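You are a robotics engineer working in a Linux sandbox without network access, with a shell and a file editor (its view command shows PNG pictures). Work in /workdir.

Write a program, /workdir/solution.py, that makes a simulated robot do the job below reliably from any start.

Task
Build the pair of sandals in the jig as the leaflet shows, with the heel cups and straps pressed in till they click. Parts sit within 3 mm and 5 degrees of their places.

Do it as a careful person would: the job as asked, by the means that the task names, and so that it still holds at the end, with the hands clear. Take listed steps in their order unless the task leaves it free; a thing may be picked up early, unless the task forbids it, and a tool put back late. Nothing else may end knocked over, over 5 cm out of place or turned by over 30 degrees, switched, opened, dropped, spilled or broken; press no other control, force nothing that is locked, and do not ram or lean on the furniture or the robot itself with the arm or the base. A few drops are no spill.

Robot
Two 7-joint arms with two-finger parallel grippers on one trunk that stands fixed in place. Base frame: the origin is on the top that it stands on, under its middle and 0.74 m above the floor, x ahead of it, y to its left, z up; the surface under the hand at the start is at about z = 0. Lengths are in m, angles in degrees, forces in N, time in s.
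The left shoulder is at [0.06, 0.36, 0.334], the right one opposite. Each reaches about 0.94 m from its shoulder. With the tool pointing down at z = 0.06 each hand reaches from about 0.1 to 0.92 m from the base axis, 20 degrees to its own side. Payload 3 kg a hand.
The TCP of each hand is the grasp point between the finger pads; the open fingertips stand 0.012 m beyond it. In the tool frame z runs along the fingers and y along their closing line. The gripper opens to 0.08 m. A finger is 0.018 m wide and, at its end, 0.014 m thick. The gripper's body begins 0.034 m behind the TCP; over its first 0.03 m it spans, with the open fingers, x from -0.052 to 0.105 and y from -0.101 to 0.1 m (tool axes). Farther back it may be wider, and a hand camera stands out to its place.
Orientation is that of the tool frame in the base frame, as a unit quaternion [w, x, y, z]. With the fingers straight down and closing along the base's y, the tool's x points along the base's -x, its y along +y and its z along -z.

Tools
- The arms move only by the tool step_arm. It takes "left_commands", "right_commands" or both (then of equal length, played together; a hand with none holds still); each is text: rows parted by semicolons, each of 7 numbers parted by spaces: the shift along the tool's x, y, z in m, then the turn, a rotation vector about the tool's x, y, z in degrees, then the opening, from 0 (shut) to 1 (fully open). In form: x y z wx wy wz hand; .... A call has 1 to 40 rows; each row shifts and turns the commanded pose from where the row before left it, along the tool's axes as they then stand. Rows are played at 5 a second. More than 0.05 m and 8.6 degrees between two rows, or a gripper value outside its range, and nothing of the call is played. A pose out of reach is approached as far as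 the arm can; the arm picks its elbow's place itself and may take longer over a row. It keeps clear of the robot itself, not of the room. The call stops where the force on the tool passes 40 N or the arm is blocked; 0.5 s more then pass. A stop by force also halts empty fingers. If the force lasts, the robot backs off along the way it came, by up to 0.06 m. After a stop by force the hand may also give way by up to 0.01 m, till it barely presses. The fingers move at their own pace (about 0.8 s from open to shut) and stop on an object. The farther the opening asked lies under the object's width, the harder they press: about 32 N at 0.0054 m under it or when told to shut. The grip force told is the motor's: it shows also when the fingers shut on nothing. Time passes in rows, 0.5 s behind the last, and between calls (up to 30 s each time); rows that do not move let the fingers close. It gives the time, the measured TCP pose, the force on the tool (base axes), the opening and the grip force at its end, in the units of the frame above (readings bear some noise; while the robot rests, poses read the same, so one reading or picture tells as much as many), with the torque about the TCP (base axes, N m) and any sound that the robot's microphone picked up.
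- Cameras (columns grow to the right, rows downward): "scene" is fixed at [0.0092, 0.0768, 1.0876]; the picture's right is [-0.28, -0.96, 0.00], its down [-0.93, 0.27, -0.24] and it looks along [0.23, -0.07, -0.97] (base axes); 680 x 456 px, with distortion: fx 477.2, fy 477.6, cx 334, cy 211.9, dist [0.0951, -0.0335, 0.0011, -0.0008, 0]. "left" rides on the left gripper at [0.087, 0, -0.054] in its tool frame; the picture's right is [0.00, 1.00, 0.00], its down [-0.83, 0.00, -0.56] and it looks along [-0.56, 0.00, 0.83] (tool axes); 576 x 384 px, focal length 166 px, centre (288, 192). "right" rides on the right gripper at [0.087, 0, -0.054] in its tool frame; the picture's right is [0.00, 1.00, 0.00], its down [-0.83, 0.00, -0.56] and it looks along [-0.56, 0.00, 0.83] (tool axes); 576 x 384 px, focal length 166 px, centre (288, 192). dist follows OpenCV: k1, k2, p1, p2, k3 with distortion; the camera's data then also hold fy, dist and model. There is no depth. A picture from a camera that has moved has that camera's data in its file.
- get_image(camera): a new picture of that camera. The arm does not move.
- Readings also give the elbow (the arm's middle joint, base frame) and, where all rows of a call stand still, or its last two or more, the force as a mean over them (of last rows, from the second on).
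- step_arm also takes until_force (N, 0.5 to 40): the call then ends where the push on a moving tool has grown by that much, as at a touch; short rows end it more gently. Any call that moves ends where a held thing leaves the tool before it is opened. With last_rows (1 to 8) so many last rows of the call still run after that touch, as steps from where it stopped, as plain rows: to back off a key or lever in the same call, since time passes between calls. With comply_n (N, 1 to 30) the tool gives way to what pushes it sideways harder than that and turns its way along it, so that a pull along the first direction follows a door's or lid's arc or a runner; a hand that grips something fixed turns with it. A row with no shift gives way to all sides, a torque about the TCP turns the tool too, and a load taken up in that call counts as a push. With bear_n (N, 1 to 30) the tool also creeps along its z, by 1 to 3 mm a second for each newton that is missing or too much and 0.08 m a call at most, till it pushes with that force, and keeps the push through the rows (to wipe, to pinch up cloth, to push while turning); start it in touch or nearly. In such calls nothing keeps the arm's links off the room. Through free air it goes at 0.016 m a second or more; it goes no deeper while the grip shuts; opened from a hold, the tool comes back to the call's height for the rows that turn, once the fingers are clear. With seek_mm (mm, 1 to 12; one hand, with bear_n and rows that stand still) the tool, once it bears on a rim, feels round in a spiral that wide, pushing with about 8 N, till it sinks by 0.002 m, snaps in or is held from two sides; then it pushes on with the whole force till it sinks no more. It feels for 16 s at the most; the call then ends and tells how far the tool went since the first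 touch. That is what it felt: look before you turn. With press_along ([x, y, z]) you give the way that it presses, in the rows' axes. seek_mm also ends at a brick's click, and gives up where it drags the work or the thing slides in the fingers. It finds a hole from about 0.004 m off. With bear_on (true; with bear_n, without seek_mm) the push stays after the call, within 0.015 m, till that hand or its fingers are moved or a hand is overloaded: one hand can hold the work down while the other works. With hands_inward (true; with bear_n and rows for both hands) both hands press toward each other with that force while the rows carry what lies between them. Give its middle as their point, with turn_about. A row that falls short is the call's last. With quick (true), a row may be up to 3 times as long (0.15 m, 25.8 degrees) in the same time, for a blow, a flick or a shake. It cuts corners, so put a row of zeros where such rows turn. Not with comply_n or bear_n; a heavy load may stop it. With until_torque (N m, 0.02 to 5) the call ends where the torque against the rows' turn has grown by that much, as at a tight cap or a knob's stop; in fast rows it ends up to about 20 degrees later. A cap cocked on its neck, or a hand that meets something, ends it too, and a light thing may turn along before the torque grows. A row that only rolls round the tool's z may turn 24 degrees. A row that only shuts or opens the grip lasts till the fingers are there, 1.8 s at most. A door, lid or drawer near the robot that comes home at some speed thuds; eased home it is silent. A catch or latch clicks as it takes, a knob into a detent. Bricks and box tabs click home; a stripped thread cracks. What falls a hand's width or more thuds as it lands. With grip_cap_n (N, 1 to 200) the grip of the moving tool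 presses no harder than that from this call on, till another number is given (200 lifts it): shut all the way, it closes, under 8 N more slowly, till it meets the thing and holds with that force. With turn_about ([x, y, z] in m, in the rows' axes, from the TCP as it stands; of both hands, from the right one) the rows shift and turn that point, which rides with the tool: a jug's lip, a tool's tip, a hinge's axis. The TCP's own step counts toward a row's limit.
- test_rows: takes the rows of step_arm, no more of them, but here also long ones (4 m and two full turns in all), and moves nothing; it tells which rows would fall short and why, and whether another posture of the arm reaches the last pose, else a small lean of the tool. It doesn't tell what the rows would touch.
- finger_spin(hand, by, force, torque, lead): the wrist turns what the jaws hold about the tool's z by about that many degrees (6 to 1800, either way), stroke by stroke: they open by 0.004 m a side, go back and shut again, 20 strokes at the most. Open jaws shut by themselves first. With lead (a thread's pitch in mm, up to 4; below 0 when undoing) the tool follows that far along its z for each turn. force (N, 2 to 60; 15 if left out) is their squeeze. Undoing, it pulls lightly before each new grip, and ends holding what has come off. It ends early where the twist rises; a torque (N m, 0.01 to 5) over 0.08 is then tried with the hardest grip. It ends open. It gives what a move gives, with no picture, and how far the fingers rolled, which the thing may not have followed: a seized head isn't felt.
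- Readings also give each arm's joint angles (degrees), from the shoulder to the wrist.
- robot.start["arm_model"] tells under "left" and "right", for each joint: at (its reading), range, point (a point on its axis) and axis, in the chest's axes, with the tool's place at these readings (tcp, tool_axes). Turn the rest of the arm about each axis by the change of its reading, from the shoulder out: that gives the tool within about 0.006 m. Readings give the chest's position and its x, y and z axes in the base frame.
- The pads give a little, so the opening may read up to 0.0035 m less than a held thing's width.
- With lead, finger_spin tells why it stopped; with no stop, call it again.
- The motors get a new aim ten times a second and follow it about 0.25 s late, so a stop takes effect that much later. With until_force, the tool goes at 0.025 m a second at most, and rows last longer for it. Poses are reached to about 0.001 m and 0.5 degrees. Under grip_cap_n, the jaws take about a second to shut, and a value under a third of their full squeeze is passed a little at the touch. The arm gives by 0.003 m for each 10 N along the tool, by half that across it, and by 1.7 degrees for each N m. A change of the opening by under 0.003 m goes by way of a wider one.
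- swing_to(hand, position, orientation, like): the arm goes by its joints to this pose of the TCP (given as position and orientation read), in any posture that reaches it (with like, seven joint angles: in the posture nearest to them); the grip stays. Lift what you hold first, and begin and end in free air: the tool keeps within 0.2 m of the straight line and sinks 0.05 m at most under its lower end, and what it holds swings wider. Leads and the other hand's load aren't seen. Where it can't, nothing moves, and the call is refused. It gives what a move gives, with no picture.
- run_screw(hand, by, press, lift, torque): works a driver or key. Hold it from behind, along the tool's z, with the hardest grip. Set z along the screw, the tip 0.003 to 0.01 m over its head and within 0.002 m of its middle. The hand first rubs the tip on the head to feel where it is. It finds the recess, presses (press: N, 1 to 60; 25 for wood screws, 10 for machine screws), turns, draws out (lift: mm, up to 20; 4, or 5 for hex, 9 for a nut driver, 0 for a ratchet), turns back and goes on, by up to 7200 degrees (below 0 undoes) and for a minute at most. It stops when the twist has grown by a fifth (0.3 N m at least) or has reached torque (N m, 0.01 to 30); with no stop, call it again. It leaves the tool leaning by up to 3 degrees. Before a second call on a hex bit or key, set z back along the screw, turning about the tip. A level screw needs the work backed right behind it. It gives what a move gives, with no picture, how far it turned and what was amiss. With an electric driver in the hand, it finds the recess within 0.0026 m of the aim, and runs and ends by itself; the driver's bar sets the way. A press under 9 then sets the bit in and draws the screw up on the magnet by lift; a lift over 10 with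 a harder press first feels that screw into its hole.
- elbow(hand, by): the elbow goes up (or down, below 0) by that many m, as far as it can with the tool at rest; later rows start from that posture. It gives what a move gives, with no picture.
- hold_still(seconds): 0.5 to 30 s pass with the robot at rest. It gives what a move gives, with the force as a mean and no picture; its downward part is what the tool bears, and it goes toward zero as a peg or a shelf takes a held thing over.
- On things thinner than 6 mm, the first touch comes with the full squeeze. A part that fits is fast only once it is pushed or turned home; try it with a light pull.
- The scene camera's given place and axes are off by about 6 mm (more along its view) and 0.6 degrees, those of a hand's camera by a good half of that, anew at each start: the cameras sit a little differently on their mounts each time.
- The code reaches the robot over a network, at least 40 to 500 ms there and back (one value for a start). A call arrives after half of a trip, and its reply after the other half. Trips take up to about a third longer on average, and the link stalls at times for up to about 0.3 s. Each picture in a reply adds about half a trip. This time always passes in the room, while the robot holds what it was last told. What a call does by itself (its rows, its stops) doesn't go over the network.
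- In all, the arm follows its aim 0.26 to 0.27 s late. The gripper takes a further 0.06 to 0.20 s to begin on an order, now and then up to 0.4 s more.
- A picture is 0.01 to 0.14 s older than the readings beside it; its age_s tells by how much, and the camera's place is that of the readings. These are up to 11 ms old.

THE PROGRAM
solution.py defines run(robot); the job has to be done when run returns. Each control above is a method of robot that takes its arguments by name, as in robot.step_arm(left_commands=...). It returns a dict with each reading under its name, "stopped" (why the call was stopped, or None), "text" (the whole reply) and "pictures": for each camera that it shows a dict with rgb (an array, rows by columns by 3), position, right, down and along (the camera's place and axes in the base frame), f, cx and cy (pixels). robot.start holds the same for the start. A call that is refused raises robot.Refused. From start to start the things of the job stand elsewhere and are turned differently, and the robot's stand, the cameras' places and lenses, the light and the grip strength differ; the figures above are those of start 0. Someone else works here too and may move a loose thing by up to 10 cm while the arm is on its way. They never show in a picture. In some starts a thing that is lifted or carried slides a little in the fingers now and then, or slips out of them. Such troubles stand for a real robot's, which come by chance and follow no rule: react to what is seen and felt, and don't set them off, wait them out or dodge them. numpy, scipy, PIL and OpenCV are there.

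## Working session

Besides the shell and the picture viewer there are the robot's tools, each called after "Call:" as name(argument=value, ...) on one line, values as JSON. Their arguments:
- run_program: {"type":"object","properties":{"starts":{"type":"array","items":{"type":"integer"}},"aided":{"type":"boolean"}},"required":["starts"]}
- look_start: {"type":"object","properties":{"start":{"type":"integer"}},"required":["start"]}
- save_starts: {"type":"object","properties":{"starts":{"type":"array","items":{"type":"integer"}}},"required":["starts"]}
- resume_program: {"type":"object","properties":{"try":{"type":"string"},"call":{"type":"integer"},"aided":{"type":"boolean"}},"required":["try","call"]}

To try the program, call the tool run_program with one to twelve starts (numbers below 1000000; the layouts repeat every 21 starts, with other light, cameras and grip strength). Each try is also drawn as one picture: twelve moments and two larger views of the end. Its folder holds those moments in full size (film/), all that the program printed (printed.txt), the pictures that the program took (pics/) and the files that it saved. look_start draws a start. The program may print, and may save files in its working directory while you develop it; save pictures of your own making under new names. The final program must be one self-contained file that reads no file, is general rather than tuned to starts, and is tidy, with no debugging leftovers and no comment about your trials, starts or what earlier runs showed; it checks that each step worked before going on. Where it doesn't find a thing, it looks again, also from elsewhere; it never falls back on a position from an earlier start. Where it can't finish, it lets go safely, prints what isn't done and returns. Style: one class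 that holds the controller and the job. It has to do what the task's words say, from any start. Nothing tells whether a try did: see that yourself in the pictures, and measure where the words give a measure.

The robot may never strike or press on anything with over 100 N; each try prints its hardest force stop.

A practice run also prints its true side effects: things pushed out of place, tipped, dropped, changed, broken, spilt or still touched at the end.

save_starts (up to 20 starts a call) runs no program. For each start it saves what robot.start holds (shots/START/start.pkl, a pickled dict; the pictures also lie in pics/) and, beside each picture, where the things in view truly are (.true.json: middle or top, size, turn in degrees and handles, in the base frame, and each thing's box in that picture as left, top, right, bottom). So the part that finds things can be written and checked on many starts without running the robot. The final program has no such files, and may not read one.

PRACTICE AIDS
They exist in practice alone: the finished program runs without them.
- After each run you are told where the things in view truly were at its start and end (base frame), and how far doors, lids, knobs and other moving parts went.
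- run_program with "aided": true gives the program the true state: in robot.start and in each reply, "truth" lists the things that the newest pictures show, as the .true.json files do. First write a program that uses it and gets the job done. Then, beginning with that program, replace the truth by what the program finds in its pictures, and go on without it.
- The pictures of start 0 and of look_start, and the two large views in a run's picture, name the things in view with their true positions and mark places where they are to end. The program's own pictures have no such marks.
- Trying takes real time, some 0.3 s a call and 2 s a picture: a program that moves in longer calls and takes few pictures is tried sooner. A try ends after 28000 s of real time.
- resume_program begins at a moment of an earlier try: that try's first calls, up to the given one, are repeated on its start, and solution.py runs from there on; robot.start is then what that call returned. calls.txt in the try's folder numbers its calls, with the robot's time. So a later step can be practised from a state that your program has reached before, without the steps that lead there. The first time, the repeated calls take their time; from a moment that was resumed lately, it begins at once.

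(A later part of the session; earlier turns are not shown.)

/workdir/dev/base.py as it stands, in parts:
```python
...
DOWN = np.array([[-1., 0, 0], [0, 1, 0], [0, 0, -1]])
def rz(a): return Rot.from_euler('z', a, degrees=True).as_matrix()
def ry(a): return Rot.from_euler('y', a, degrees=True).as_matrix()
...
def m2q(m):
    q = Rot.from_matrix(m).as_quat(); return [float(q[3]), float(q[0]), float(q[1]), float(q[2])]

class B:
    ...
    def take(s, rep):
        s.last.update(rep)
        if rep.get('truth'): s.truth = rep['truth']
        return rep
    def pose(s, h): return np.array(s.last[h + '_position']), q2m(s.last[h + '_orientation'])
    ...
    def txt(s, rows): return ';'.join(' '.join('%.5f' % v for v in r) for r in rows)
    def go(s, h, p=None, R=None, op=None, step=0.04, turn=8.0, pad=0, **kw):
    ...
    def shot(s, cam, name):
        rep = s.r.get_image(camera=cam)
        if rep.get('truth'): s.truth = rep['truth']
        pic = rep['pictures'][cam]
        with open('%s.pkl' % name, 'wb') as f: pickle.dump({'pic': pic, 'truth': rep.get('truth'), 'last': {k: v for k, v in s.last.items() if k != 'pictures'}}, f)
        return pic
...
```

Call:
run_program(starts=[1], aided=true)

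```text
start 1: the program ran to its end; ended at 66 s after 46 calls; force stops 0; side effects: none; picture: runs/004_start1/film.png
truly, at the start (base frame, m): left sandal outsole middle [0.412, 0.365, 0.02], turned 0.0 degrees; left sandal midsole middle [0.412, 0.17, 0.022], turned 0.0 degrees; left sandal footbed middle [0.412, 0.268, 0.02], turned 0.0 degrees; heel cushion middle [0.252, 0.145, 0.021], turned -90.0 degrees; right sandal outsole middle [0.412, -0.385, 0.02], turned 0.0 degrees; right sandal midsole middle [0.412, -0.19, 0.022], turned 0.0 degrees; right sandal footbed middle [0.412, -0.288, 0.02], turned 0.0 degrees; heel cushion middle [0.252, -0.165, 0.021], turned -90.0 degrees; heel cup middle [0.184, 0.213, 0.025], turned -31.0 degrees; instep strap middle [0.198, 0.008, 0.016], turned 0.0 degrees; toe strap middle [0.255, 0.473, 0.023], turned -15.0 degrees; heel cup middle [0.209, -0.477, 0.025], turned -113.0 degrees; instep strap middle [0.181, -0.099, 0.01], turned -92.0 degrees; toe strap middle [0.191, -0.347, 0.023], turned 175.0 degrees; sandal leaflet middle [0.639, -0.002, 0.133], turned -91.0 degrees; sandal jig middle [0.367, -0.01, 0.03], turned -90.0 degrees
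truly, at the end (base frame, m): left sandal outsole middle [0.412, 0.365, 0.02], turned 0.0 degrees; left sandal midsole middle [0.412, 0.17, 0.022], turned 0.0 degrees; left sandal footbed middle [0.412, 0.268, 0.02], turned 0.0 degrees; heel cushion middle [0.252, 0.145, 0.021], turned -90.0 degrees; right sandal outsole middle [0.412, -0.385, 0.02], turned 0.0 degrees; right sandal midsole middle [0.412, -0.19, 0.022], turned 0.0 degrees; right sandal footbed middle [0.412, -0.288, 0.02], turned 0.0 degrees; heel cushion middle [0.252, -0.165, 0.021], turned -90.0 degrees; heel cup middle [0.184, 0.213, 0.025], turned -31.0 degrees; instep strap middle [0.198, 0.008, 0.016], turned 0.0 degrees; toe strap middle [0.255, 0.473, 0.023], turned -15.0 degrees; heel cup middle [0.209, -0.477, 0.025], turned -113.0 degrees; instep strap middle [0.181, -0.099, 0.01], turned -92.0 degrees; toe strap middle [0.191, -0.347, 0.023], turned 175.0 degrees; white sock tub middle [0.267, 0.683, 0.023], turned -90.0 degrees; sandal jig middle [0.367, -0.01, 0.03], turned -90.0 degrees
.01, -0.02] w 0.08 0.1 J [9.7, -12.9, 4.8, 172.6, 2.7, 20.1, 11.8] t 31.7 {}
right go [ 0.3  -0.1   0.12] err mm [-2.6 -0.6  1.3] deg 0.26 F [0.3, 0.2, 0.7] T [0.04, 0.01, 0.05] w 0.08 0.0 J [24.1, -6.7, 25.5, 164.9, 6.9, 21.4, 43.1] t 33.6 {}
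right go [ 0.24  -0.099  0.05 ] err mm [-0.2 -1.7 -1. ] deg 0.26 F [-0.2, -0.4, -0.3] T [-0.01, 0.03, -0.02] w 0.08 0.0 J [34.2, 8.9, 12.9, 167.9, -29.2, 3.8, 76.1] t 35.4 {}
right go [0.24  0.008 0.06 ] err mm [ 3.2 -0.1  0.3] deg 0.26 F [0.5, 0.0, -0.5] T [0.02, 0.04, 0.04] w 0.08 0.1 J [38.1, 14.8, 20.8, 152.5, -21.2, 14.3, 79.0] t 37.9 {}
right go [ 0.181 -0.04   0.06 ] err mm [-1.5  1.7  0.5] deg 0.20 F [-0.8, -0.6, 0.3] T [-0.01, -0.03, 0.01] w 0.08 0.0 J [21.6, 10.8, 38.3, 162.9, -37.4, 10.9, 6.1] t 42.1 {}
right go [ 0.181 -0.1    0.05 ] err mm [ 0.6  0.4 -1.8] deg 0.20 F [-0.1, -0.4, 0.1] T [-0.02, 0.0, -0.01] w 0.08 0.1 J [26.0, 8.9, 23.8, 169.4, -53.8, 4.3, 13.2] t 44.4 {}
right go [ 0.3  -0.1   0.15] err mm [-0.4 -0.1  2.5] deg 0.34 F [-0.2, 0.0, 0.3] T [0.03, 0.0, 0.04] w 0.08 0.2 J [-1.6, -19.3, 55.7, 163.0, 31.4, 32.2, 25.4] t 48.2 {}
right go [ 0.4  -0.3   0.25] err mm [ 2.4 -1.3 -1.3] deg 0.54 F [0.1, 1.1, -0.1] T [-0.04, -0.03, -0.02] w 0.08 0.1 J [-15.4, -32.3, 26.7, 160.6, 18.5, 50.0, -4.7] t 50.5 {}
left go [0.33 0.25 0.15] err mm [-0.4 -0.4 -0.3] deg 0.11 F [0.4, 0.4, 0.8] T [-0.02, 0.01, -0.01] w 0.0801 0.0 J [-8.4, -28.0, 41.5, 173.7, 34.7, 33.0, -0.6] t 52.7 {}
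left go [0.27  0.213 0.08 ] err mm [-0.6 -0.4  0.3] deg 0.00 F [-0.7, -0.3, -0.3] T [0.01, -0.01, 0.0] w 0.0801 0.0 J [-27.6, -30.1, 89.0, 173.5, 77.9, 30.8, -14.8] t 54.6 {}
left go [0.21 0.16 0.08] err mm [17.  13.1  0.4] deg 14.82 F [0.0, 0.0, -0.1] T [-0.01, -0.03, 0.01] w 0.0801 0.1 J [-12.9, -49.1, 93.5, 173.6, 87.9, 49.1, -49.6] t 57.5 {}
left go [0.2  0.21 0.08] err mm [ 26.7 -36.4   0.2] deg 42.87 F [-0.7, 1.3, 0.3] T [0.0, -0.01, 0.01] w 0.0801 0.1 J [-12.5, -53.3, 94.5, 173.7, 89.7, 53.2, -51.7] t 59.1 {}
left go [0.33 0.25 0.15] err mm [-0.8  0.5  0.1] deg 0.34 F [0.8, 0.6, -0.3] T [-0.01, 0.01, 0.02] w 0.0801 0.1 J [-39.1, -71.0, 80.4, 168.5, 76.9, 73.5, -27.1] t 61.7 {}
left go [0.31  0.473 0.07 ] err mm [  11.  -121.    43.5] deg 0.26 F [0.5, -0.5, -0.7] T [0.02, 0.03, 0.0] w 0.0801 0.1 J [-54.6, -58.9, 84.8, 173.7, 81.2, 59.9, -47.4] t 63.5 {}
left go [0.27 0.5  0.07] err mm [  51.  -148.    43.5] deg 74.89 F [0.2, 0.4, -0.3] T [-0.03, 0.03, -0.01] w 0.0801 0.0 J [-54.6, -58.9, 84.9, 173.7, 81.2, 59.8, -47.2] t 65.2 {}
```

```bash
cd /workdir && ls runs/004_start1; cut -c1-190 runs/004_start1/printed.txt | head -12; cat > dev/mont.py <<'EOF'
import sys,pickle,cv2,numpy as np
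def load(f):
    if f.endswith('.pkl'): return pickle.load(open(f,'rb'))['pic']['rgb'][...,::-1].copy()
    return cv2.imread(f)
def mont(fs,out,cols=2,scale=1.0,crop=None):
    ims=[]
    for f in fs:
        im=load(f)
        if crop: im=im[crop[1]:crop[3],crop[0]:crop[2]]
        im=cv2.resize(im,None,fx=scale,fy=scale,interpolation=cv2.INTER_CUBIC)
        cv2.putText(im,f.split('/')[-1][:-4],(4,16),0,0.55,(0,255,255),1)
        ims.append(im)
    H=max(i.shape[0] for i in ims);W=max(i.shape[1] for i in ims)
    ims=[cv2.copyMakeBorder(i,0,H-i.shape[0],0,W-i.shape[1],cv2.BORDER_CONSTANT) for i in ims]
    while len(ims)%cols: ims.append(np.zeros_like(ims[0]))
    cv2.imwrite(out,np.vstack([np.hstack(ims[i:i+cols]) for i in range(0,len(ims),cols)]))
if __name__=='__main__':
    a=sys.argv
    crop=None
    if a[4].startswith('c='): crop=[int(v) for v in a.pop(4)[2:].split(',')]
    mont(a[4:],a[1],int(a[2]),float(a[3]),crop)
EOF
R=runs/004_start1; python3 dev/mont.py v/a.png 2 1.3 c=0,0,576,330 $R/top?.pkl $R/dn?.pkl;  python3 dev/mont.py v/b.png 2 1.3 c=0,0,576,330 $R/ins?.pkl $R/cup?.pkl $R/toe0.pkl
```

```text
calls.txt
cup0.pkl
cup1.pkl
cup2.pkl
dn0.pkl
dn1.pkl
dn2.pkl
dn3.pkl
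film
film.png
ins0.pkl
ins1.pkl
ins2.pkl
ins3.pkl
pics
printed.txt
solution.py
toe0.pkl
toe1.pkl
top0.pkl
top1.pkl
top2.pkl
top3.pkl
top4.pkl
top5.pkl
left go [0.4  0.4  0.25] err mm [ 0.3 -1.2 -0.8] deg 0.23 F [0.4, 0.3, 0.4] T [-0.02, 0.01, 0.04] w 0.0801 0.0 J [-3.6, -30.4, -3.2, 161.7, -1.9, 48.6, -5.1] t 1.8 {}
right go [ 0.4   -0.226  0.25 ] err mm [-1.2 -1.7  0.8] deg 0.23 F [0.3, 0.3, -0.3] T [0.0, 0.0, -0.01] w 0.08 0.2 J [13.6, -26.3, 8.2, 158.2, 4.8, 47.8, 17.7] t 3.8 {}
right go [ 0.45 -0.19  0.06] err mm [-0.5  1.5 -0.7] deg 0.34 F [-0.2, 0.3, 0.3] T [-0.01, 0.0, -0.03] w 0.08 0.1 J [12.7, 26.0, 6.9, 126.9, 9.1, 60.1, 12.9] t 6.3 {}
right go [ 0.45  -0.288  0.06 ] err mm [ 1.  -1.6  1.4] deg 0.31 F [0.4, -0.7, -0.2] T [0.0, 0.0, -0.01] w 0.08 0.0 J [6.5, 22.7, 1.8, 131.9, 4.7, 58.9, 4.6] t 8.7 {}
right go [ 0.45  -0.385  0.06 ] err mm [-1.3  0.3 -0.9] deg 0.30 F [-0.2, -0.4, 0.2] T [-0.02, 0.0, -0.03] w 0.08 0.0 J [0.9, 22.7, -3.7, 132.7, -0.3, 58.9, -2.8] t 11.1 {}
right go [ 0.32 -0.3   0.07] err mm [ 0.2  0.1 -1.7] deg 0.31 F [0.2, -0.6, -0.4] T [0.0, 0.0, 0.03] w 0.08 0.0 J [7.0, 7.5, 3.1, 156.7, 6.8, 49.2, 4.2] t 13.7 {}
right go [ 0.43 -0.06  0.09] err mm [2.4 2.  2.4] deg 0.42 F [0.3, 0.2, 0.0] T [0.0, 0.02, 0.01] w 0.08 0.1 J [19.7, 27.0, 13.5, 119.5, 13.5, 63.7, 24.5] t 16.9 {}
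right go [0.43 0.04 0.09] err mm [ 0.6  0.5 -0.9] deg 0.18 F [0.0, -0.3, 0.0] T [-0.02, 0.0, 0.03] w 0.08 0.0 J [26.0, 35.6, 16.0, 106.4, 13.6, 66.2, 32.8] t 19.4 {}
right go [ 0.36 -0.06  0.08] err mm [-2.8 -2.3 -1.9] deg 0.26 F [0.1, -0.3, -0.5] T [0.0, 0.01, 0.0] w 0.08 0.1 J [36.5, 11.2, 7.5, 152.0, -5.6, 16.9, 49.2] t 22.2 {}
right go [ 0.44 -0.06  0.08] err mm [1.6 2.5 0.1] deg 0.11 F [-0.1, 0.9, -0.1] T [-0.01, -0.02, -0.02] w 0.08 0.1 J [31.8, 17.9, 6.0, 139.5, -5.0, 22.9, 42.0] t 24.6 {}
right go [ 0.44 -0.19  0.05] err mm [ 0.7 -0.9  0.9] deg 0.50 F [-0.2, -0.6, -0.4] T [-0.02, 0.0, 0.0] w 0.08 0.1 J [19.3, 15.9, 3.8, 151.7, -3.8, 12.7, 26.3] t 27.2 {}
right go [ 0.36  -0.288  0.05 ] err mm [-1.5  0.8 -2.6] deg 0.16 F [-0.4, 0.1, 0.3] T [0.03, 0.03, -0.02] w 0.08 0.1 J [12.1, 8.0, 0.2, 170.3, -5.1, 1.7, 17.5] t 29.8 {}
```

View /workdir/v/a.png

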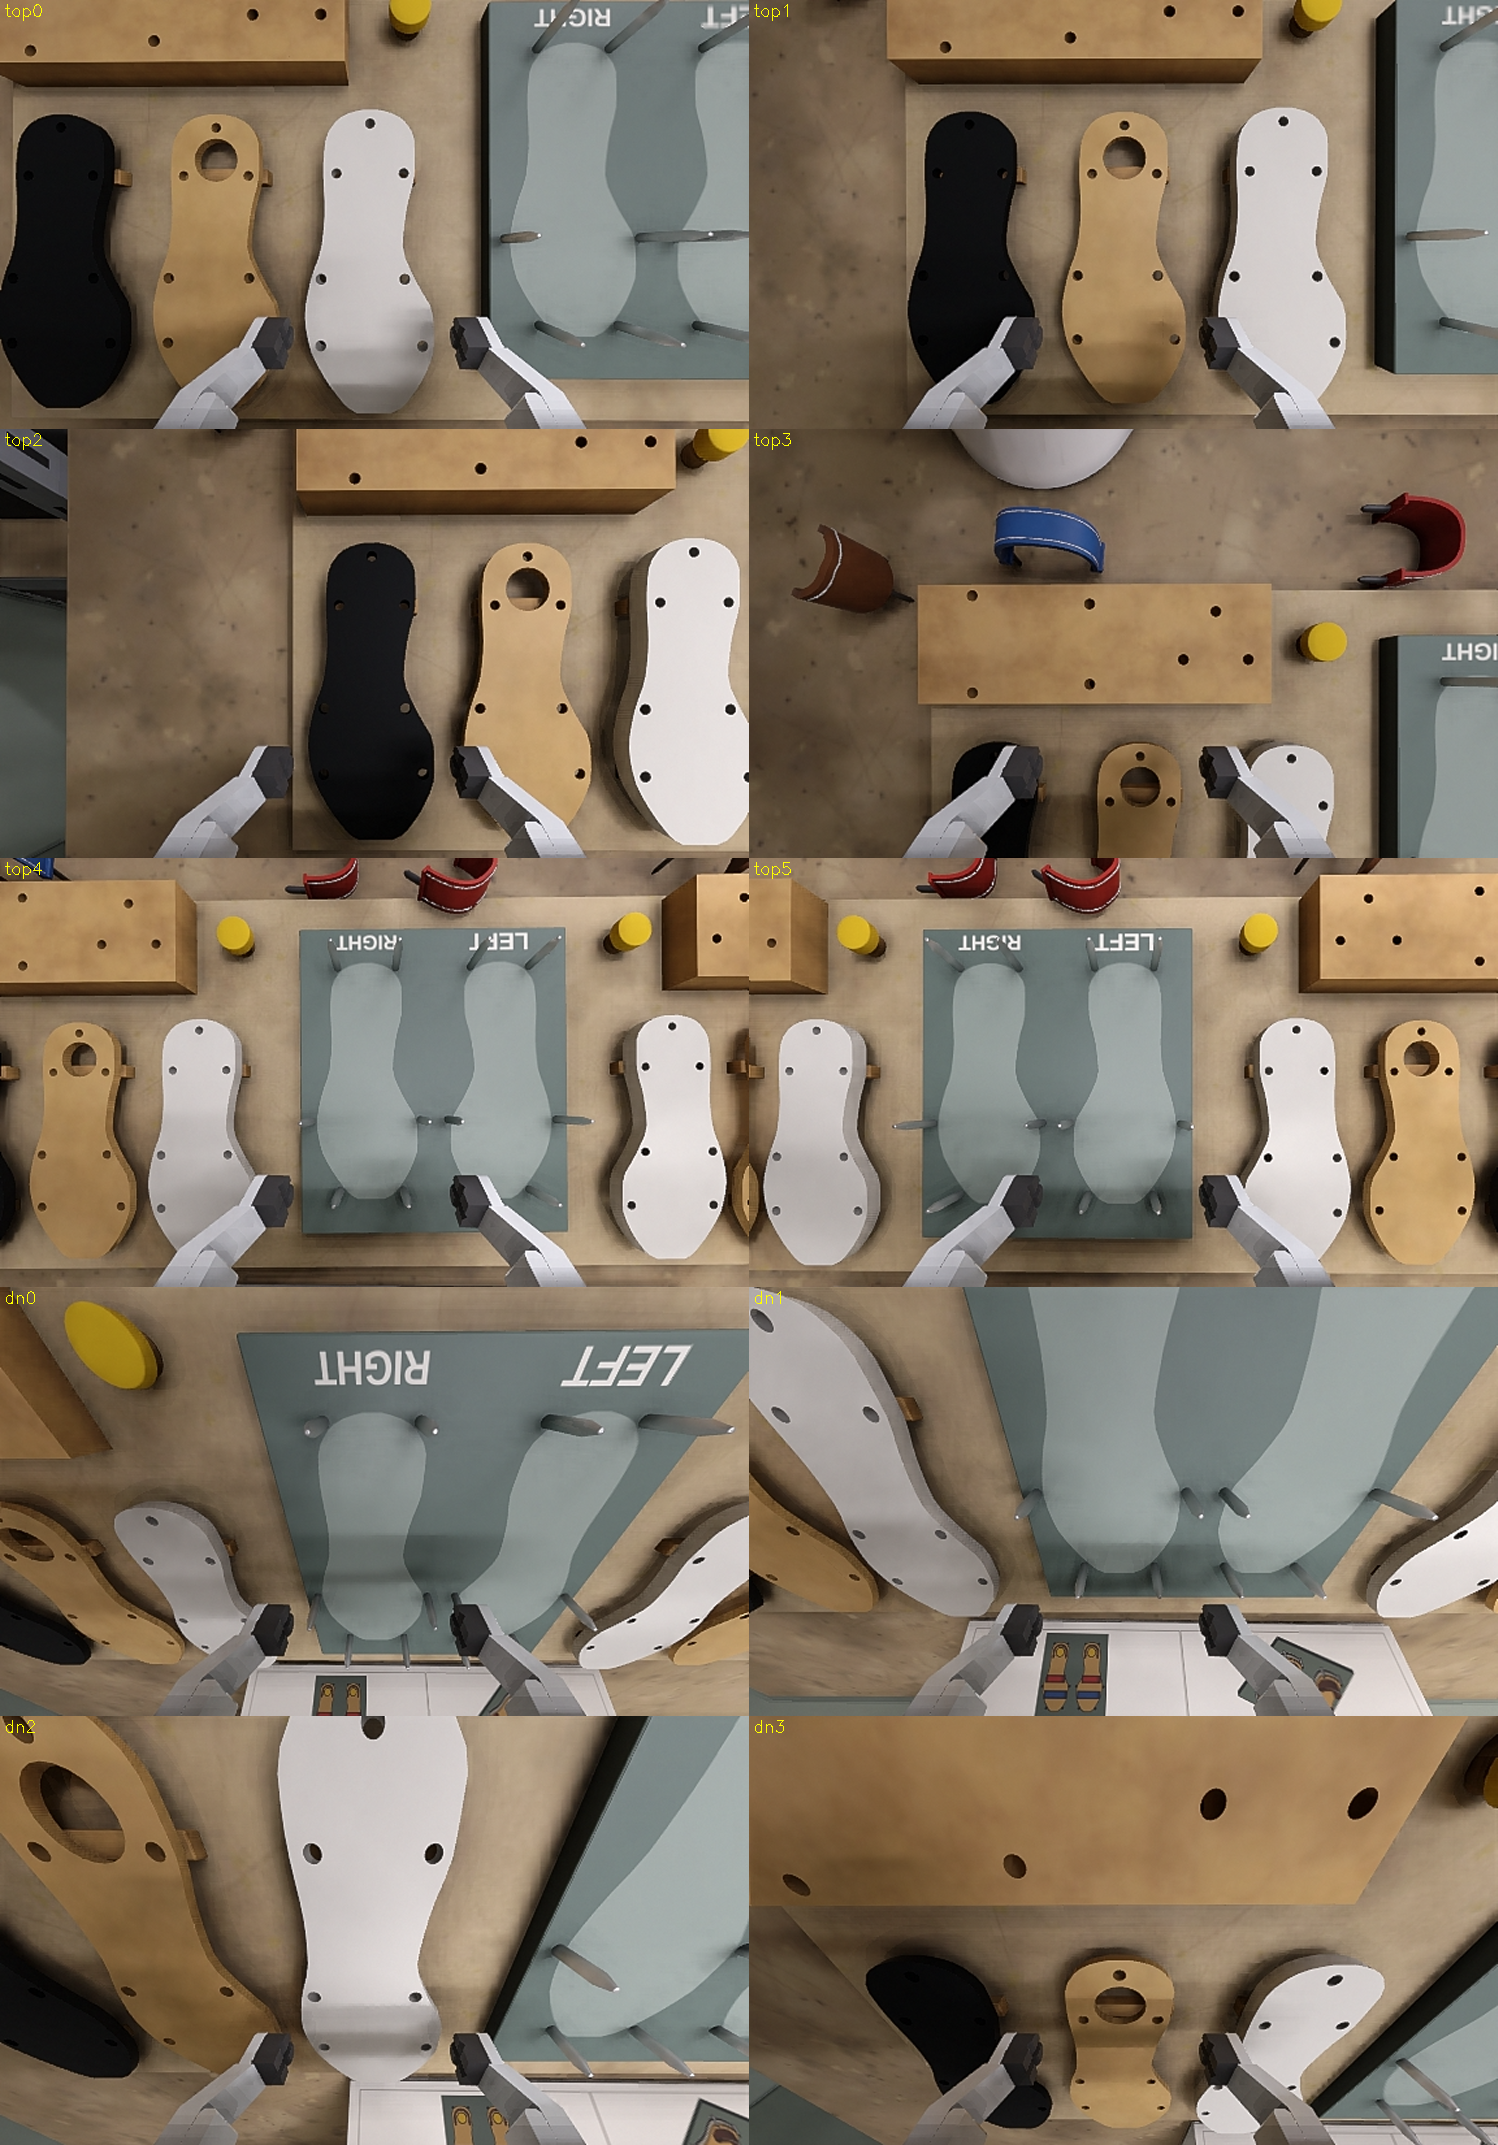

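View /workdir/v/b.png

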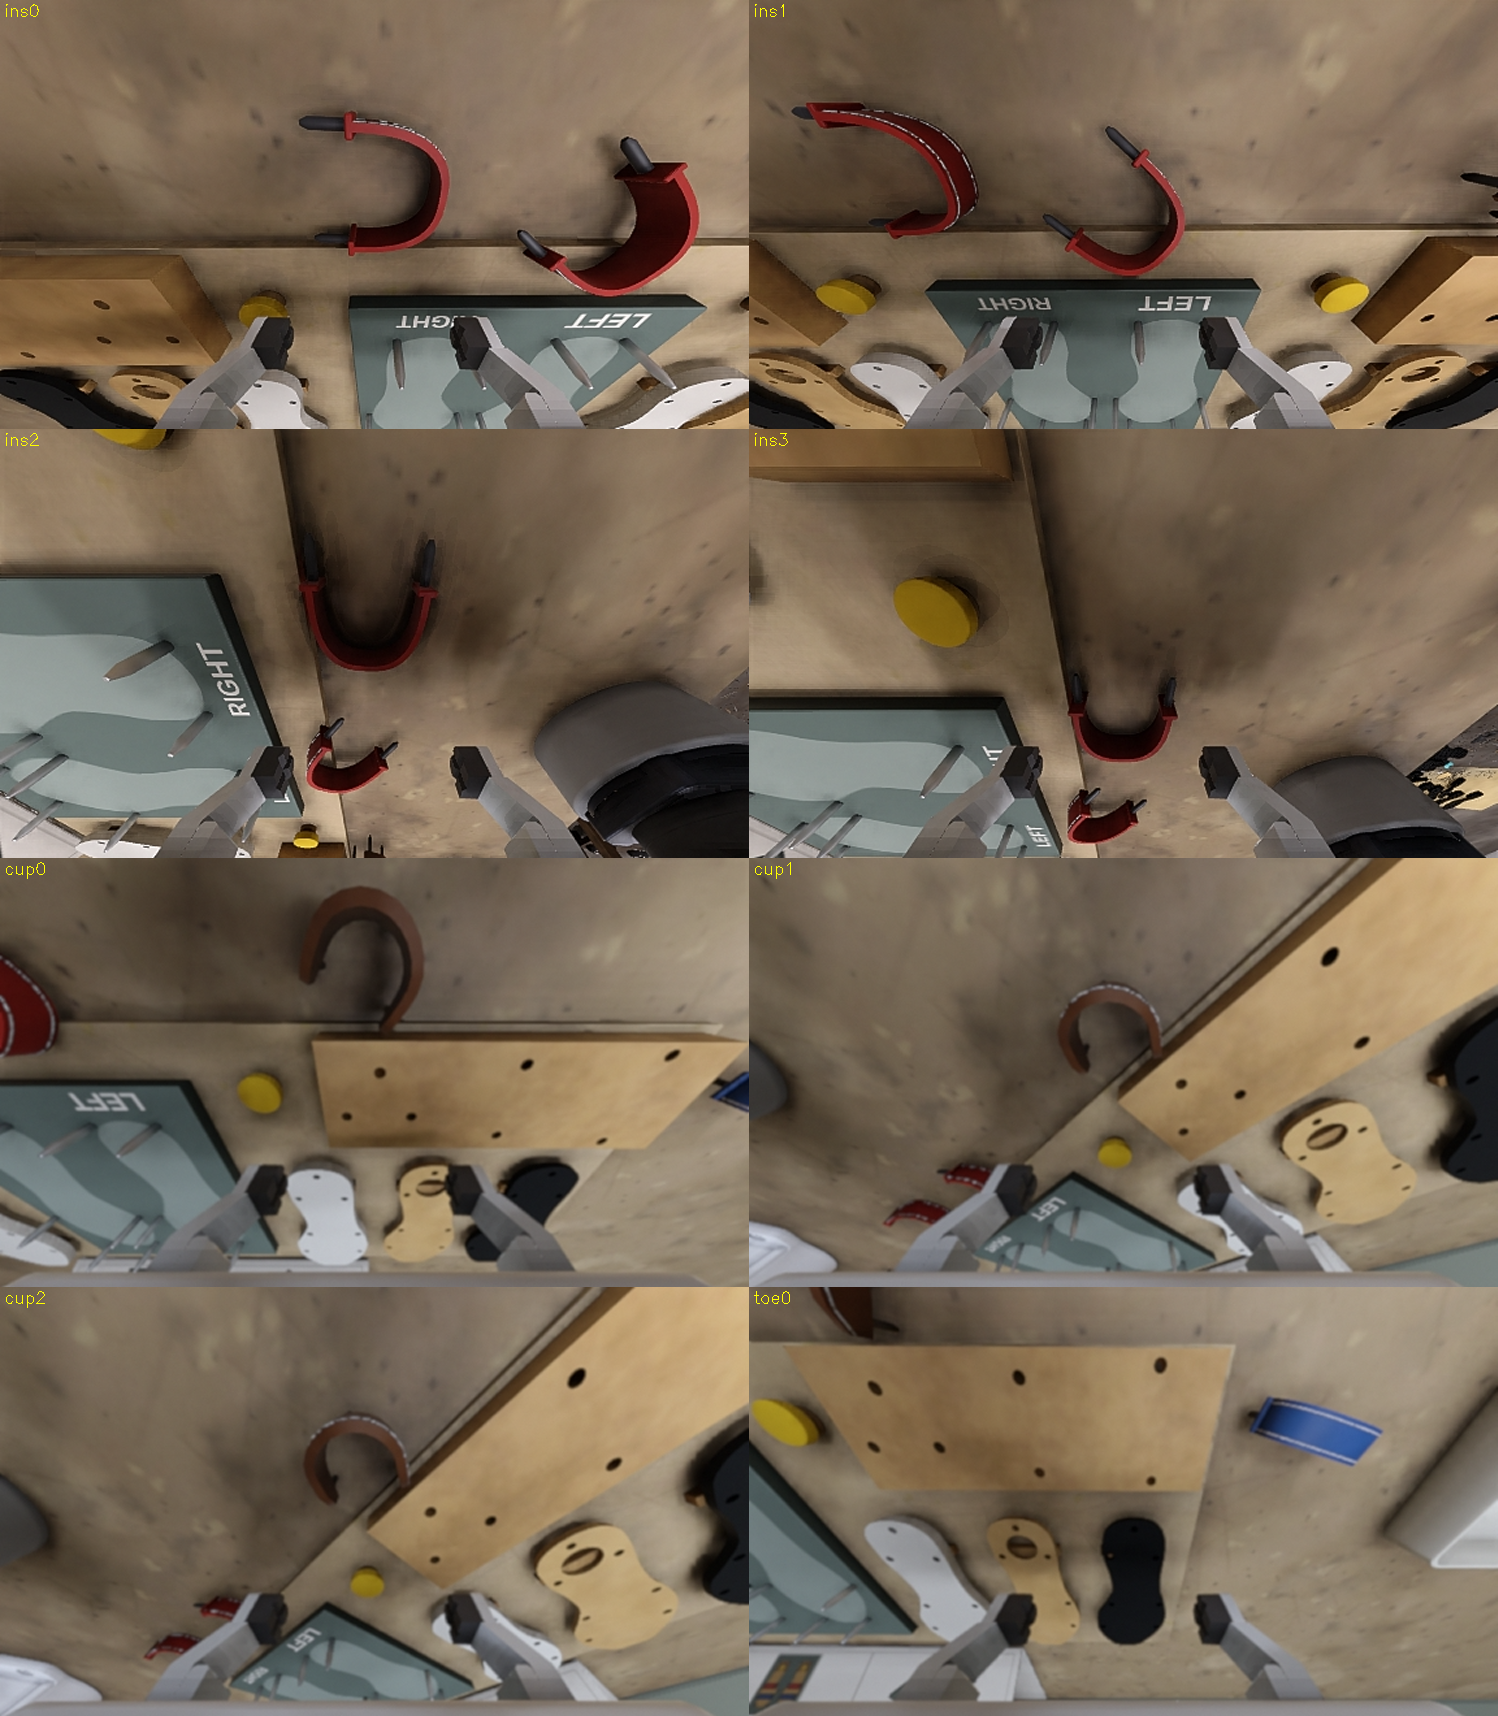

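```bash
cd /workdir && cat > dev/geo.py <<'EOF'
import pickle, numpy as np, cv2
from scipy.spatial.transform import Rotation as Rot
class Cam:
    def __init__(s, pic, cal=np.zeros(6)):
        s.pic=pic; s.rgb=pic['rgb']; s.f=pic['f']; s.cx=pic['cx']; s.cy=pic['cy']
        s.R0=np.array([pic['right'],pic['down'],pic['along']],float).T
        u,_,vt=np.linalg.svd(s.R0); s.R0=u@vt
        s.p0=np.array(pic['position'],float); s.set(cal)
    def set(s,cal):
        s.R=s.R0@Rot.from_rotvec(cal[3:6]).as_matrix(); s.p=s.p0+s.R0@cal[:3]; return s
    def proj(s,P):
        c=(np.asarray(P)-s.p)@s.R
        return np.stack([s.cx-0.5+s.f*c[...,0]/c[...,2], s.cy-0.5+s.f*c[...,1]/c[...,2]],-1)
    def ray(s,uv):
        uv=np.asarray(uv,float)
        d=np.stack([(uv[...,0]-s.cx+0.5)/s.f,(uv[...,1]-s.cy+0.5)/s.f,np.ones(uv.shape[:-1])],-1)
        return d@s.R.T
    def plane(s,uv,z):
        d=s.ray(uv); return s.p+d*((z-s.p[2])/d[...,2])[...,None]
    def ortho(s,x0,x1,y0,y1,z,res):
        xs=np.arange(x1,x0,-res); ys=np.arange(y1,y0,-res)
        P=np.stack(np.broadcast_arrays(xs[:,None],ys[None,:],z),-1)
        uv=s.proj(P).astype(np.float32)
        return cv2.remap(s.rgb,uv[...,0],uv[...,1],cv2.INTER_CUBIC)
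def load(f,cal=np.zeros(6)):
    d=pickle.load(open(f,'rb')); c=Cam(d['pic'],cal); c.d=d; return c
EOF
cat > dev/m1.py <<'EOF'
import sys; sys.path.insert(0,'dev')
from geo import *
R='runs/004_start1/'
def blobs(c,z):
    g=cv2.cvtColor(c.rgb,cv2.COLOR_RGB2GRAY).astype(np.float32)
    bg=cv2.medianBlur(g.astype(np.uint8),21).astype(np.float32)
    m=(g<0.72*bg).astype(np.uint8)
    n,l,st,ce=cv2.connectedComponentsWithStats(m)
    for i in range(1,n):
        if 15<st[i,4]<150 and st[i,4]>0.65*st[i,2]*st[i,3] and bg[int(ce[i,1]),int(ce[i,0])]>90:
            print(np.round(ce[i],1),st[i,4],np.round(c.plane(ce[i],z),4))
blobs(load(R+'top0.pkl'),0.026)
print()
blobs(load(R+'top3.pkl'),0.029)
c=load(R+'top4.pkl')
print(c.pic.keys(), c.d['last']['right_position'], c.d['last']['right_orientation'], c.p, c.R)
im=c.ortho(0.22,0.51,-0.14,0.12,0.017,0.00025)
cv2.imwrite('v/a.png',im[...,::-1])
EOF
python3 dev/m1.py
```

```text
[194.   10.9] 66 [ 0.2712 -0.26    0.026 ]
[246.3  10.6] 65 [ 0.271  -0.2203  0.026 ]
[118.  31.] 65 [ 0.2865 -0.3177  0.026 ]
[22.9 38.4] 60 [ 0.2921 -0.39    0.026 ]
[284.3  94.4] 49 [ 0.3346 -0.1914  0.026 ]
[165.8  97.8] 43 [ 0.3372 -0.2813  0.026 ]
[310.1 132.8] 48 [ 0.3637 -0.1718  0.026 ]
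[190.7 134.8] 44 [ 0.3652 -0.2623  0.026 ]
[258.4 132.8] 47 [ 0.3637 -0.211   0.026 ]
[140.9 134.8] 41 [ 0.3652 -0.3001  0.026 ]
[129.5 213.5] 52 [ 0.4249 -0.3086  0.026 ]
[191.3 213.5] 50 [ 0.4249 -0.2618  0.026 ]
[246.6 214.4] 54 [ 0.4254 -0.2199  0.026 ]
[310.7 214.4] 54 [ 0.4254 -0.1713  0.026 ]
[128.8 263.2] 50 [ 0.4626 -0.3091  0.026 ]
[246.5 265.6] 53 [ 0.4642 -0.2199  0.026 ]
[324.6 266. ] 55 [ 0.4644 -0.1608  0.026 ]

[171.4 127.7] 54 [ 0.2286 -0.392   0.029 ]
[261.5 134.1] 57 [ 0.2337 -0.3207  0.029 ]
[358.6 139.9] 56 [ 0.2383 -0.2441  0.029 ]
[333.7 177. ] 58 [ 0.2676 -0.2637  0.029 ]
[383.6 176.9] 56 [ 0.2675 -0.2243  0.029 ]
[261.6 195.9] 56 [ 0.2825 -0.3207  0.029 ]
[171.4 202.4] 54 [ 0.2877 -0.3922  0.029 ]
[300.5 251.2] 38 [ 0.3264 -0.2899  0.029 ]
[416.8 253.1] 40 [ 0.3278 -0.1978  0.029 ]
[324.1 286.4] 40 [ 0.3543 -0.2711  0.029 ]
[441.  289.4] 41 [ 0.3566 -0.1786  0.029 ]
dict_keys(['position', 'right', 'down', 'along', 'f', 'cx', 'cy', 'age_s', 'rgb']) [0.4324, -0.058, 0.0924] [-0.293, 0.003, 0.956, 0.002] [ 0.3906 -0.0583  0.1845] [[ 0.00639758  0.99997502  0.00300472]
 [ 0.9999784  -0.00640208  0.00149036]
 [ 0.00150956  0.00299512 -0.99999438]]
```

View /workdir/v/a.png

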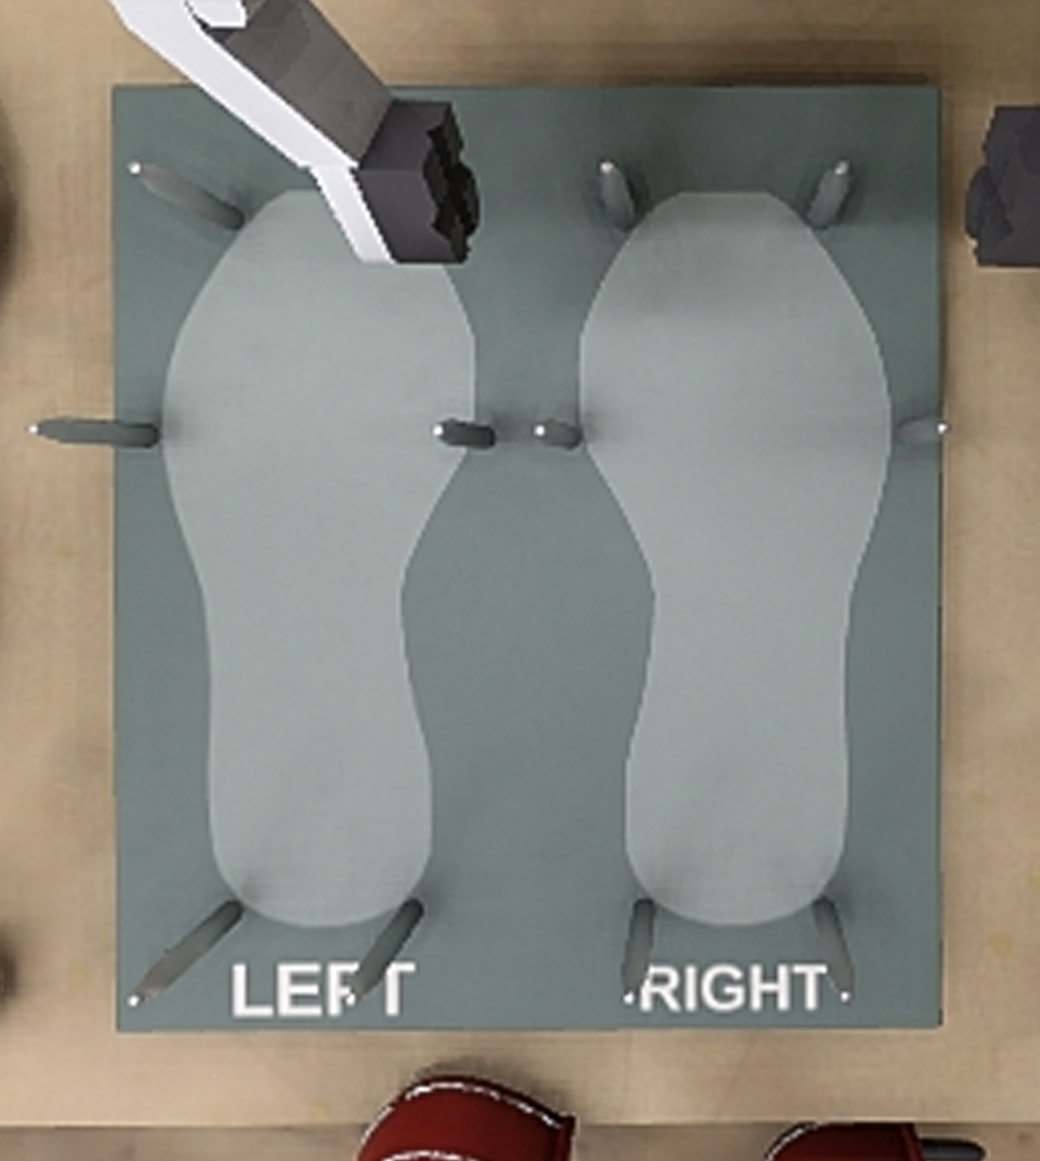

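```bash
cd /workdir && cat > dev/e3.py <<'EOF'
def run(robot):
    b = B(robot)
    def test(h, p, R):
        p0, R0 = b.pose(h)
        rv = np.degrees(Rot.from_matrix(R0.T @ R).as_rotvec())
        rep = robot.test_rows(**{h + '_commands': b.txt([list(R0.T @ (np.array(p) - p0)) + list(rv) + [1]])})
        print('TEST', h, p, {k: v for k, v in rep.items() if k not in ('truth', 'pictures')})
    def swing(h, p, R, like=None):
        try:
            kw = {} if like is None else {'like': like}
            rep = b.take(robot.swing_to(hand=h, position=[float(v) for v in p], orientation=m2q(R), **kw))
            print('SWING', h, p, rep['stopped'], rep[h + '_position'], rep[h + '_orientation'], rep[h + '_joint angles'], rep['time_s'], [k for k in rep if k not in robot.start])
        except robot.Refused as e:
            print('REFUSED', e)
    swing('left', [0.40, 0.30, 0.25], DOWN)
    swing('right', [0.40, -0.30, 0.25], DOWN)
    for i in range(3):
        rep = b.take(robot.step_arm(right_commands='0 0 0 0 0 0 1'))
        print(rep['right_position'], rep['right_orientation'])
    for row in ['0.04 0 0 0 0 0 1', '0 0.04 0 0 0 0 1', '0 0 0.04 0 0 0 1', '-0.04 0 0 0 0 0 1', '0 -0.04 0 0 0 0 1', '0 0 -0.04 0 0 0 1', '0.001 0 0 0 0 0 1', '0.001 0 0 0 0 0 1', '0.001 0 0 0 0 0 1', '-0.001 0 0 0 0 0 1', '-0.001 0 0 0 0 0 1', '-0.001 0 0 0 0 0 1']:
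        rep = b.take(robot.step_arm(right_commands=row))
        print(row, rep['right_position'], rep['right_orientation'], end=' ')
        rep = b.take(robot.hold_still(seconds=1.0))
        print(rep['right_position'], rep['right_orientation'])
    test('right', [0.191, -0.347, 0.04], DOWN)
    test('right', [0.191, -0.347, 0.04], ry(40) @ DOWN)
    test('right', [0.191, -0.347, 0.04], ry(60) @ DOWN)
    test('right', [0.191, -0.347, 0.04], rz(180) @ DOWN)
    test('left', [0.191, -0.347, 0.04], rz(-90) @ DOWN)
    test('left', [0.40, -0.28, 0.25], DOWN)
    # look at the left hand with the right camera
    b.go('left', [0.36, 0.08, 0.25], DOWN)
    R = rz(90) @ ry(-56) @ DOWN
    b.go('right', [0.36, -0.12, 0.34], R, pad=2); b.shot('right', 'h0')
    b.go('left', None, rz(90) @ DOWN, pad=2); b.shot('right', 'h1')
    b.go('left', None, rz(0) @ DOWN); b.go('left', None, rz(-90) @ DOWN, pad=2); b.shot('right', 'h2')
    b.go('left', None, rz(0) @ ry(0) @ DOWN)
    b.go('left', [0.36, 0.06, 0.28], rz(-90) @ ry(-90) @ DOWN, pad=2); b.shot('right', 'h3'); b.shot('left', 'h4'); b.shot('scene', 'h5')
    for d in (0.10, 0.14, 0.16, 0.18, 0.2, 0.22):
        test('left', [0.36, 0.06 - d, 0.33], rz(-90) @ ry(-90) @ DOWN)
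EOF
cat dev/base.py dev/e3.py > solution.py
```

```text
(no output)
```

Call:
run_program(starts=[1])

```text
start 1: the program ran to its end; ended at 75 s after 54 calls; force stops 0; side effects: none; picture: runs/005_start1/film.png
truly, at the start (base frame, m): left sandal outsole middle [0.412, 0.365, 0.02], turned 0.0 degrees; left sandal midsole middle [0.412, 0.17, 0.022], turned 0.0 degrees; left sandal footbed middle [0.412, 0.268, 0.02], turned 0.0 degrees; heel cushion middle [0.252, 0.145, 0.021], turned -90.0 degrees; right sandal outsole middle [0.412, -0.385, 0.02], turned 0.0 degrees; right sandal midsole middle [0.412, -0.19, 0.022], turned 0.0 degrees; right sandal footbed middle [0.412, -0.288, 0.02], turned 0.0 degrees; heel cushion middle [0.252, -0.165, 0.021], turned -90.0 degrees; heel cup middle [0.184, 0.213, 0.025], turned -31.0 degrees; instep strap middle [0.198, 0.008, 0.016], turned 0.0 degrees; toe strap middle [0.255, 0.473, 0.023], turned -15.0 degrees; heel cup middle [0.209, -0.477, 0.025], turned -113.0 degrees; instep strap middle [0.181, -0.099, 0.01], turned -92.0 degrees; toe strap middle [0.191, -0.347, 0.023], turned 175.0 degrees; sandal leaflet middle [0.639, -0.002, 0.133], turned -91.0 degrees; sandal jig middle [0.367, -0.01, 0.03], turned -90.0 degrees
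truly, at the end (base frame, m): left sandal outsole middle [0.412, 0.365, 0.02], turned 0.0 degrees; left sandal midsole middle [0.412, 0.17, 0.022], turned 0.0 degrees; left sandal footbed middle [0.412, 0.268, 0.02], turned 0.0 degrees; heel cushion middle [0.252, 0.145, 0.021], turned -90.0 degrees; right sandal outsole middle [0.412, -0.385, 0.02], turned 0.0 degrees; right sandal midsole middle [0.412, -0.19, 0.022], turned 0.0 degrees; right sandal footbed middle [0.412, -0.288, 0.02], turned 0.0 degrees; heel cushion middle [0.252, -0.165, 0.021], turned -90.0 degrees; heel cup middle [0.184, 0.213, 0.025], turned -31.0 degrees; instep strap middle [0.198, 0.008, 0.016], turned 0.0 degrees; toe strap middle [0.255, 0.473, 0.023], turned -15.0 degrees; heel cup middle [0.209, -0.477, 0.025], turned -113.0 degrees; instep strap middle [0.181, -0.099, 0.01], turned -92.0 degrees; toe strap middle [0.191, -0.347, 0.023], turned 175.0 degrees; sandal jig middle [0.367, -0.01, 0.03], turned -90.0 degrees; sandal board middle [0.367, -0.01, 0.015], turned -90.0 degrees
no clear posture reaches the last pose from here)", 'left hand would fall short': "row 1 (row 1: the arm would meet the robot's body; short by 0.112 m and 14.0 degrees; no clear posture reaches the last pose from here)"}
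TEST left [0.4, -0.28, 0.25] {'stopped': None, 'text': 'left hand would fall short: row 1 (row 1: the arm would meet the other arm; short by 0.15 m and 0.0 degrees; no clear posture reaches the last pose from here)', 'left hand would fall short': 'row 1 (row 1: the arm would meet the other arm; short by 0.15 m and 0.0 degrees; no clear posture reaches the last pose from here)'}
left go [0.36 0.08 0.25] err mm [ 1.2  0.7 -0.8] deg 0.47 F [-0.2, 0.3, 0.7] T [-0.02, 0.01, -0.03] w 0.0801 0.0 J [-4.2, -24.5, 47.7, 149.5, 23.2, 49.9, 25.6] t 46.5 {}
right go [ 0.36 -0.12  0.34] err mm [-0.6  0.   0.3] deg 0.44 F [-0.4, 0.1, -0.2] T [0.0, -0.03, 0.0] w 0.08 0.1 J [19.6, -37.9, 2.0, 162.6, 70.9, 56.0, -111.8] t 50.4 {}
left go [0.3615 0.081  0.2491] err mm [-1.6 -0.9  1.8] deg 0.14 F [-0.8, 0.1, 0.0] T [0.0, 0.0, -0.01] w 0.0801 0.0 J [-20.0, -35.7, 62.6, 147.9, 38.0, 56.9, 104.2] t 54.7 {}
left go [0.3599 0.0801 0.2509] err mm [-0.4 -0.2 -0.5] deg 0.11 F [1.0, 0.2, 0.6] T [0.0, 0.01, -0.01] w 0.0801 0.1 J [-3.5, -24.5, 47.1, 149.4, 23.2, 50.2, 25.4] t 58.5 {}
left go [0.3595 0.0799 0.2504] err mm [ 1.  -0.7 -1.7] deg 0.18 F [0.0, 0.7, 0.7] T [0.03, 0.0, 0.0] w 0.0801 0.0 J [11.6, -19.5, 31.9, 149.9, 13.8, 47.7, -57.4] t 62.2 {}
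left go [0.3605 0.0792 0.2487] err mm [-0.2  1.1  0.8] deg 0.11 F [-0.2, -0.9, -0.3] T [0.02, 0.01, 0.0] w 0.0801 0.0 J [-3.4, -24.2, 46.9, 149.5, 23.0, 50.0, 25.6] t 66.0 {}
left go [0.36 0.06 0.28] err mm [-0.8  0.6  1.1] deg 0.16 F [-0.1, 0.2, 0.6] T [-0.01, 0.02, -0.04] w 0.0801 0.0 J [23.9, -10.7, -4.3, 162.6, 107.2, 80.3, -153.7] t 70.5 {}
TEST left [0.36, -0.04000000000000001, 0.33] {'stopped': None, 'text': 'every row is in reach', 'every row is in reach': ''}
TEST left [0.36, -0.08000000000000002, 0.33] {'stopped': None, 'text': 'every row is in reach', 'every row is in reach': ''}
TEST left [0.36, -0.1, 0.33] {'stopped': None, 'text': 'every row is in reach', 'every row is in reach': ''}
TEST left [0.36, -0.12, 0.33] {'stopped': None, 'text': 'every row is in reach', 'every row is in reach': ''}
TEST left [0.36, -0.14, 0.33] {'stopped': None, 'text': 'every row is in reach', 'every row is in reach': ''}
TEST left [0.36, -0.16, 0.33] {'stopped': None, 'text': 'every row is in reach', 'every row is in reach': ''}
```

```bash
cd /workdir && R=runs/005_start1; head -24 $R/printed.txt | sed "s/, '[a-z]* hand would fall short':.*//" | cut -c1-400; python3 dev/mont.py v/a.png 2 1.2 $R/h?.pkl
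```

```text
SWING left [0.4, 0.3, 0.25] None [0.3999, 0.3001, 0.2499] [-0.002, 0.0, 1.0, -0.001] [-13.7, -32.3, 25.2, 160.6, 17.3, 50.7, -3.2] 1.5 []
SWING right [0.4, -0.3, 0.25] None [0.3998, -0.3, 0.2497] [0.002, -0.001, 1.0, 0.001] [-25.9, -36.5, 38.0, 160.1, 27.3, 53.2, -11.0] 3.7 []
[0.3998, -0.2999, 0.2501] [0.001, -0.002, 1.0, 0.0]
[0.3999, -0.2999, 0.2501] [0.001, -0.002, 1.0, 0.0]
[0.3999, -0.2999, 0.2501] [0.001, -0.002, 1.0, 0.0]
0.04 0 0 0 0 0 1 [0.3599, -0.3009, 0.2505] [0.003, -0.001, 1.0, 0.0] [0.3601, -0.3009, 0.2505] [0.001, -0.001, 1.0, 0.0]
0 0.04 0 0 0 0 1 [0.3594, -0.2607, 0.2505] [0.001, -0.001, 1.0, -0.002] [0.3595, -0.261, 0.2507] [0.001, -0.001, 1.0, 0.0]
0 0 0.04 0 0 0 1 [0.3583, -0.2608, 0.2113] [0.001, -0.001, 1.0, 0.0] [0.3583, -0.2608, 0.2115] [0.001, -0.001, 1.0, 0.0]
-0.04 0 0 0 0 0 1 [0.3999, -0.2607, 0.2112] [0.0, -0.002, 1.0, 0.0] [0.3997, -0.2608, 0.2111] [0.001, -0.001, 1.0, 0.0]
0 -0.04 0 0 0 0 1 [0.4006, -0.3008, 0.2108] [0.001, -0.002, 1.0, 0.001] [0.4007, -0.3003, 0.2109] [0.001, -0.001, 1.0, 0.0]
0 0 -0.04 0 0 0 1 [0.4001, -0.3004, 0.25] [0.003, -0.002, 1.0, 0.0] [0.4002, -0.3005, 0.2498] [0.001, -0.002, 1.0, 0.0]
0.001 0 0 0 0 0 1 [0.4002, -0.3005, 0.2498] [0.001, -0.002, 1.0, 0.0] [0.4002, -0.3005, 0.2498] [0.001, -0.002, 1.0, 0.0]
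0.001 0 0 0 0 0 1 [0.3987, -0.3003, 0.2499] [0.002, -0.001, 1.0, 0.0] [0.3986, -0.3003, 0.2498] [0.001, -0.002, 1.0, 0.0]
0.001 0 0 0 0 0 1 [0.3973, -0.2999, 0.2496] [0.001, -0.001, 1.0, 0.0] [0.3973, -0.2999, 0.2496] [0.001, -0.002, 1.0, 0.0]
-0.001 0 0 0 0 0 1 [0.3984, -0.2997, 0.2509] [0.001, -0.001, 1.0, 0.0] [0.3984, -0.2997, 0.2508] [0.001, -0.001, 1.0, 0.0]
-0.001 0 0 0 0 0 1 [0.3993, -0.2999, 0.2509] [0.001, -0.002, 1.0, 0.0] [0.3993, -0.2999, 0.2509] [0.001, -0.001, 1.0, 0.0]
-0.001 0 0 0 0 0 1 [0.4, -0.2997, 0.2495] [0.001, -0.002, 1.0, 0.0] [0.4, -0.2997, 0.2497] [0.001, -0.001, 1.0, 0.0]
TEST right [0.191, -0.347, 0.04] {'stopped': None, 'text': "right hand would fall short: row 1 (row 1: the arm would meet the robot's body; short by 0.183 m and 0.0 degrees; no clear posture reaches the last pose from here)"
TEST right [0.191, -0.347, 0.04] {'stopped': None, 'text': "right hand would fall short: row 1 (row 1: the arm would meet the robot's body; short by 0.024 m and 3.0 degrees; no clear posture reaches the last pose from here; it does with the tool turned by [-8.0, 11.0, 7.0] degrees about the base axes)"
TEST right [0.191, -0.347, 0.04] {'stopped': None, 'text': 'every row is in reach', 'every row is in reach': ''}
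TEST right [0.191, -0.347, 0.04] {'stopped': None, 'text': "right hand would fall short: row 1 (row 1: the arm would meet the robot's body; short by 0.182 m and 109.0 degrees; no clear posture reaches the last pose from here; it does with the tool turned by [0.0, 30.0, 0.0] degrees about the base axes)"
TEST left [0.191, -0.347, 0.04] {'stopped': None, 'text': "left hand would fall short: row 1 (row 1: the arm would meet the robot's body; short by 0.112 m and 14.0 degrees; no clear posture reaches the last pose from here)"
TEST left [0.4, -0.28, 0.25] {'stopped': None, 'text': 'left hand would fall short: row 1 (row 1: the arm would meet the other arm; short by 0.15 m and 0.0 degrees; no clear posture reaches the last pose from here)'
left go [0.36 0.08 0.25] err mm [ 1.2  0.7 -0.8] deg 0.47 F [-0.2, 0.3, 0.7] T [-0.02, 0.01, -0.03] w 0.0801 0.0 J [-4.2, -24.5, 47.7, 149.5, 23.2, 49.9, 25.6] t 46.5 {}
```

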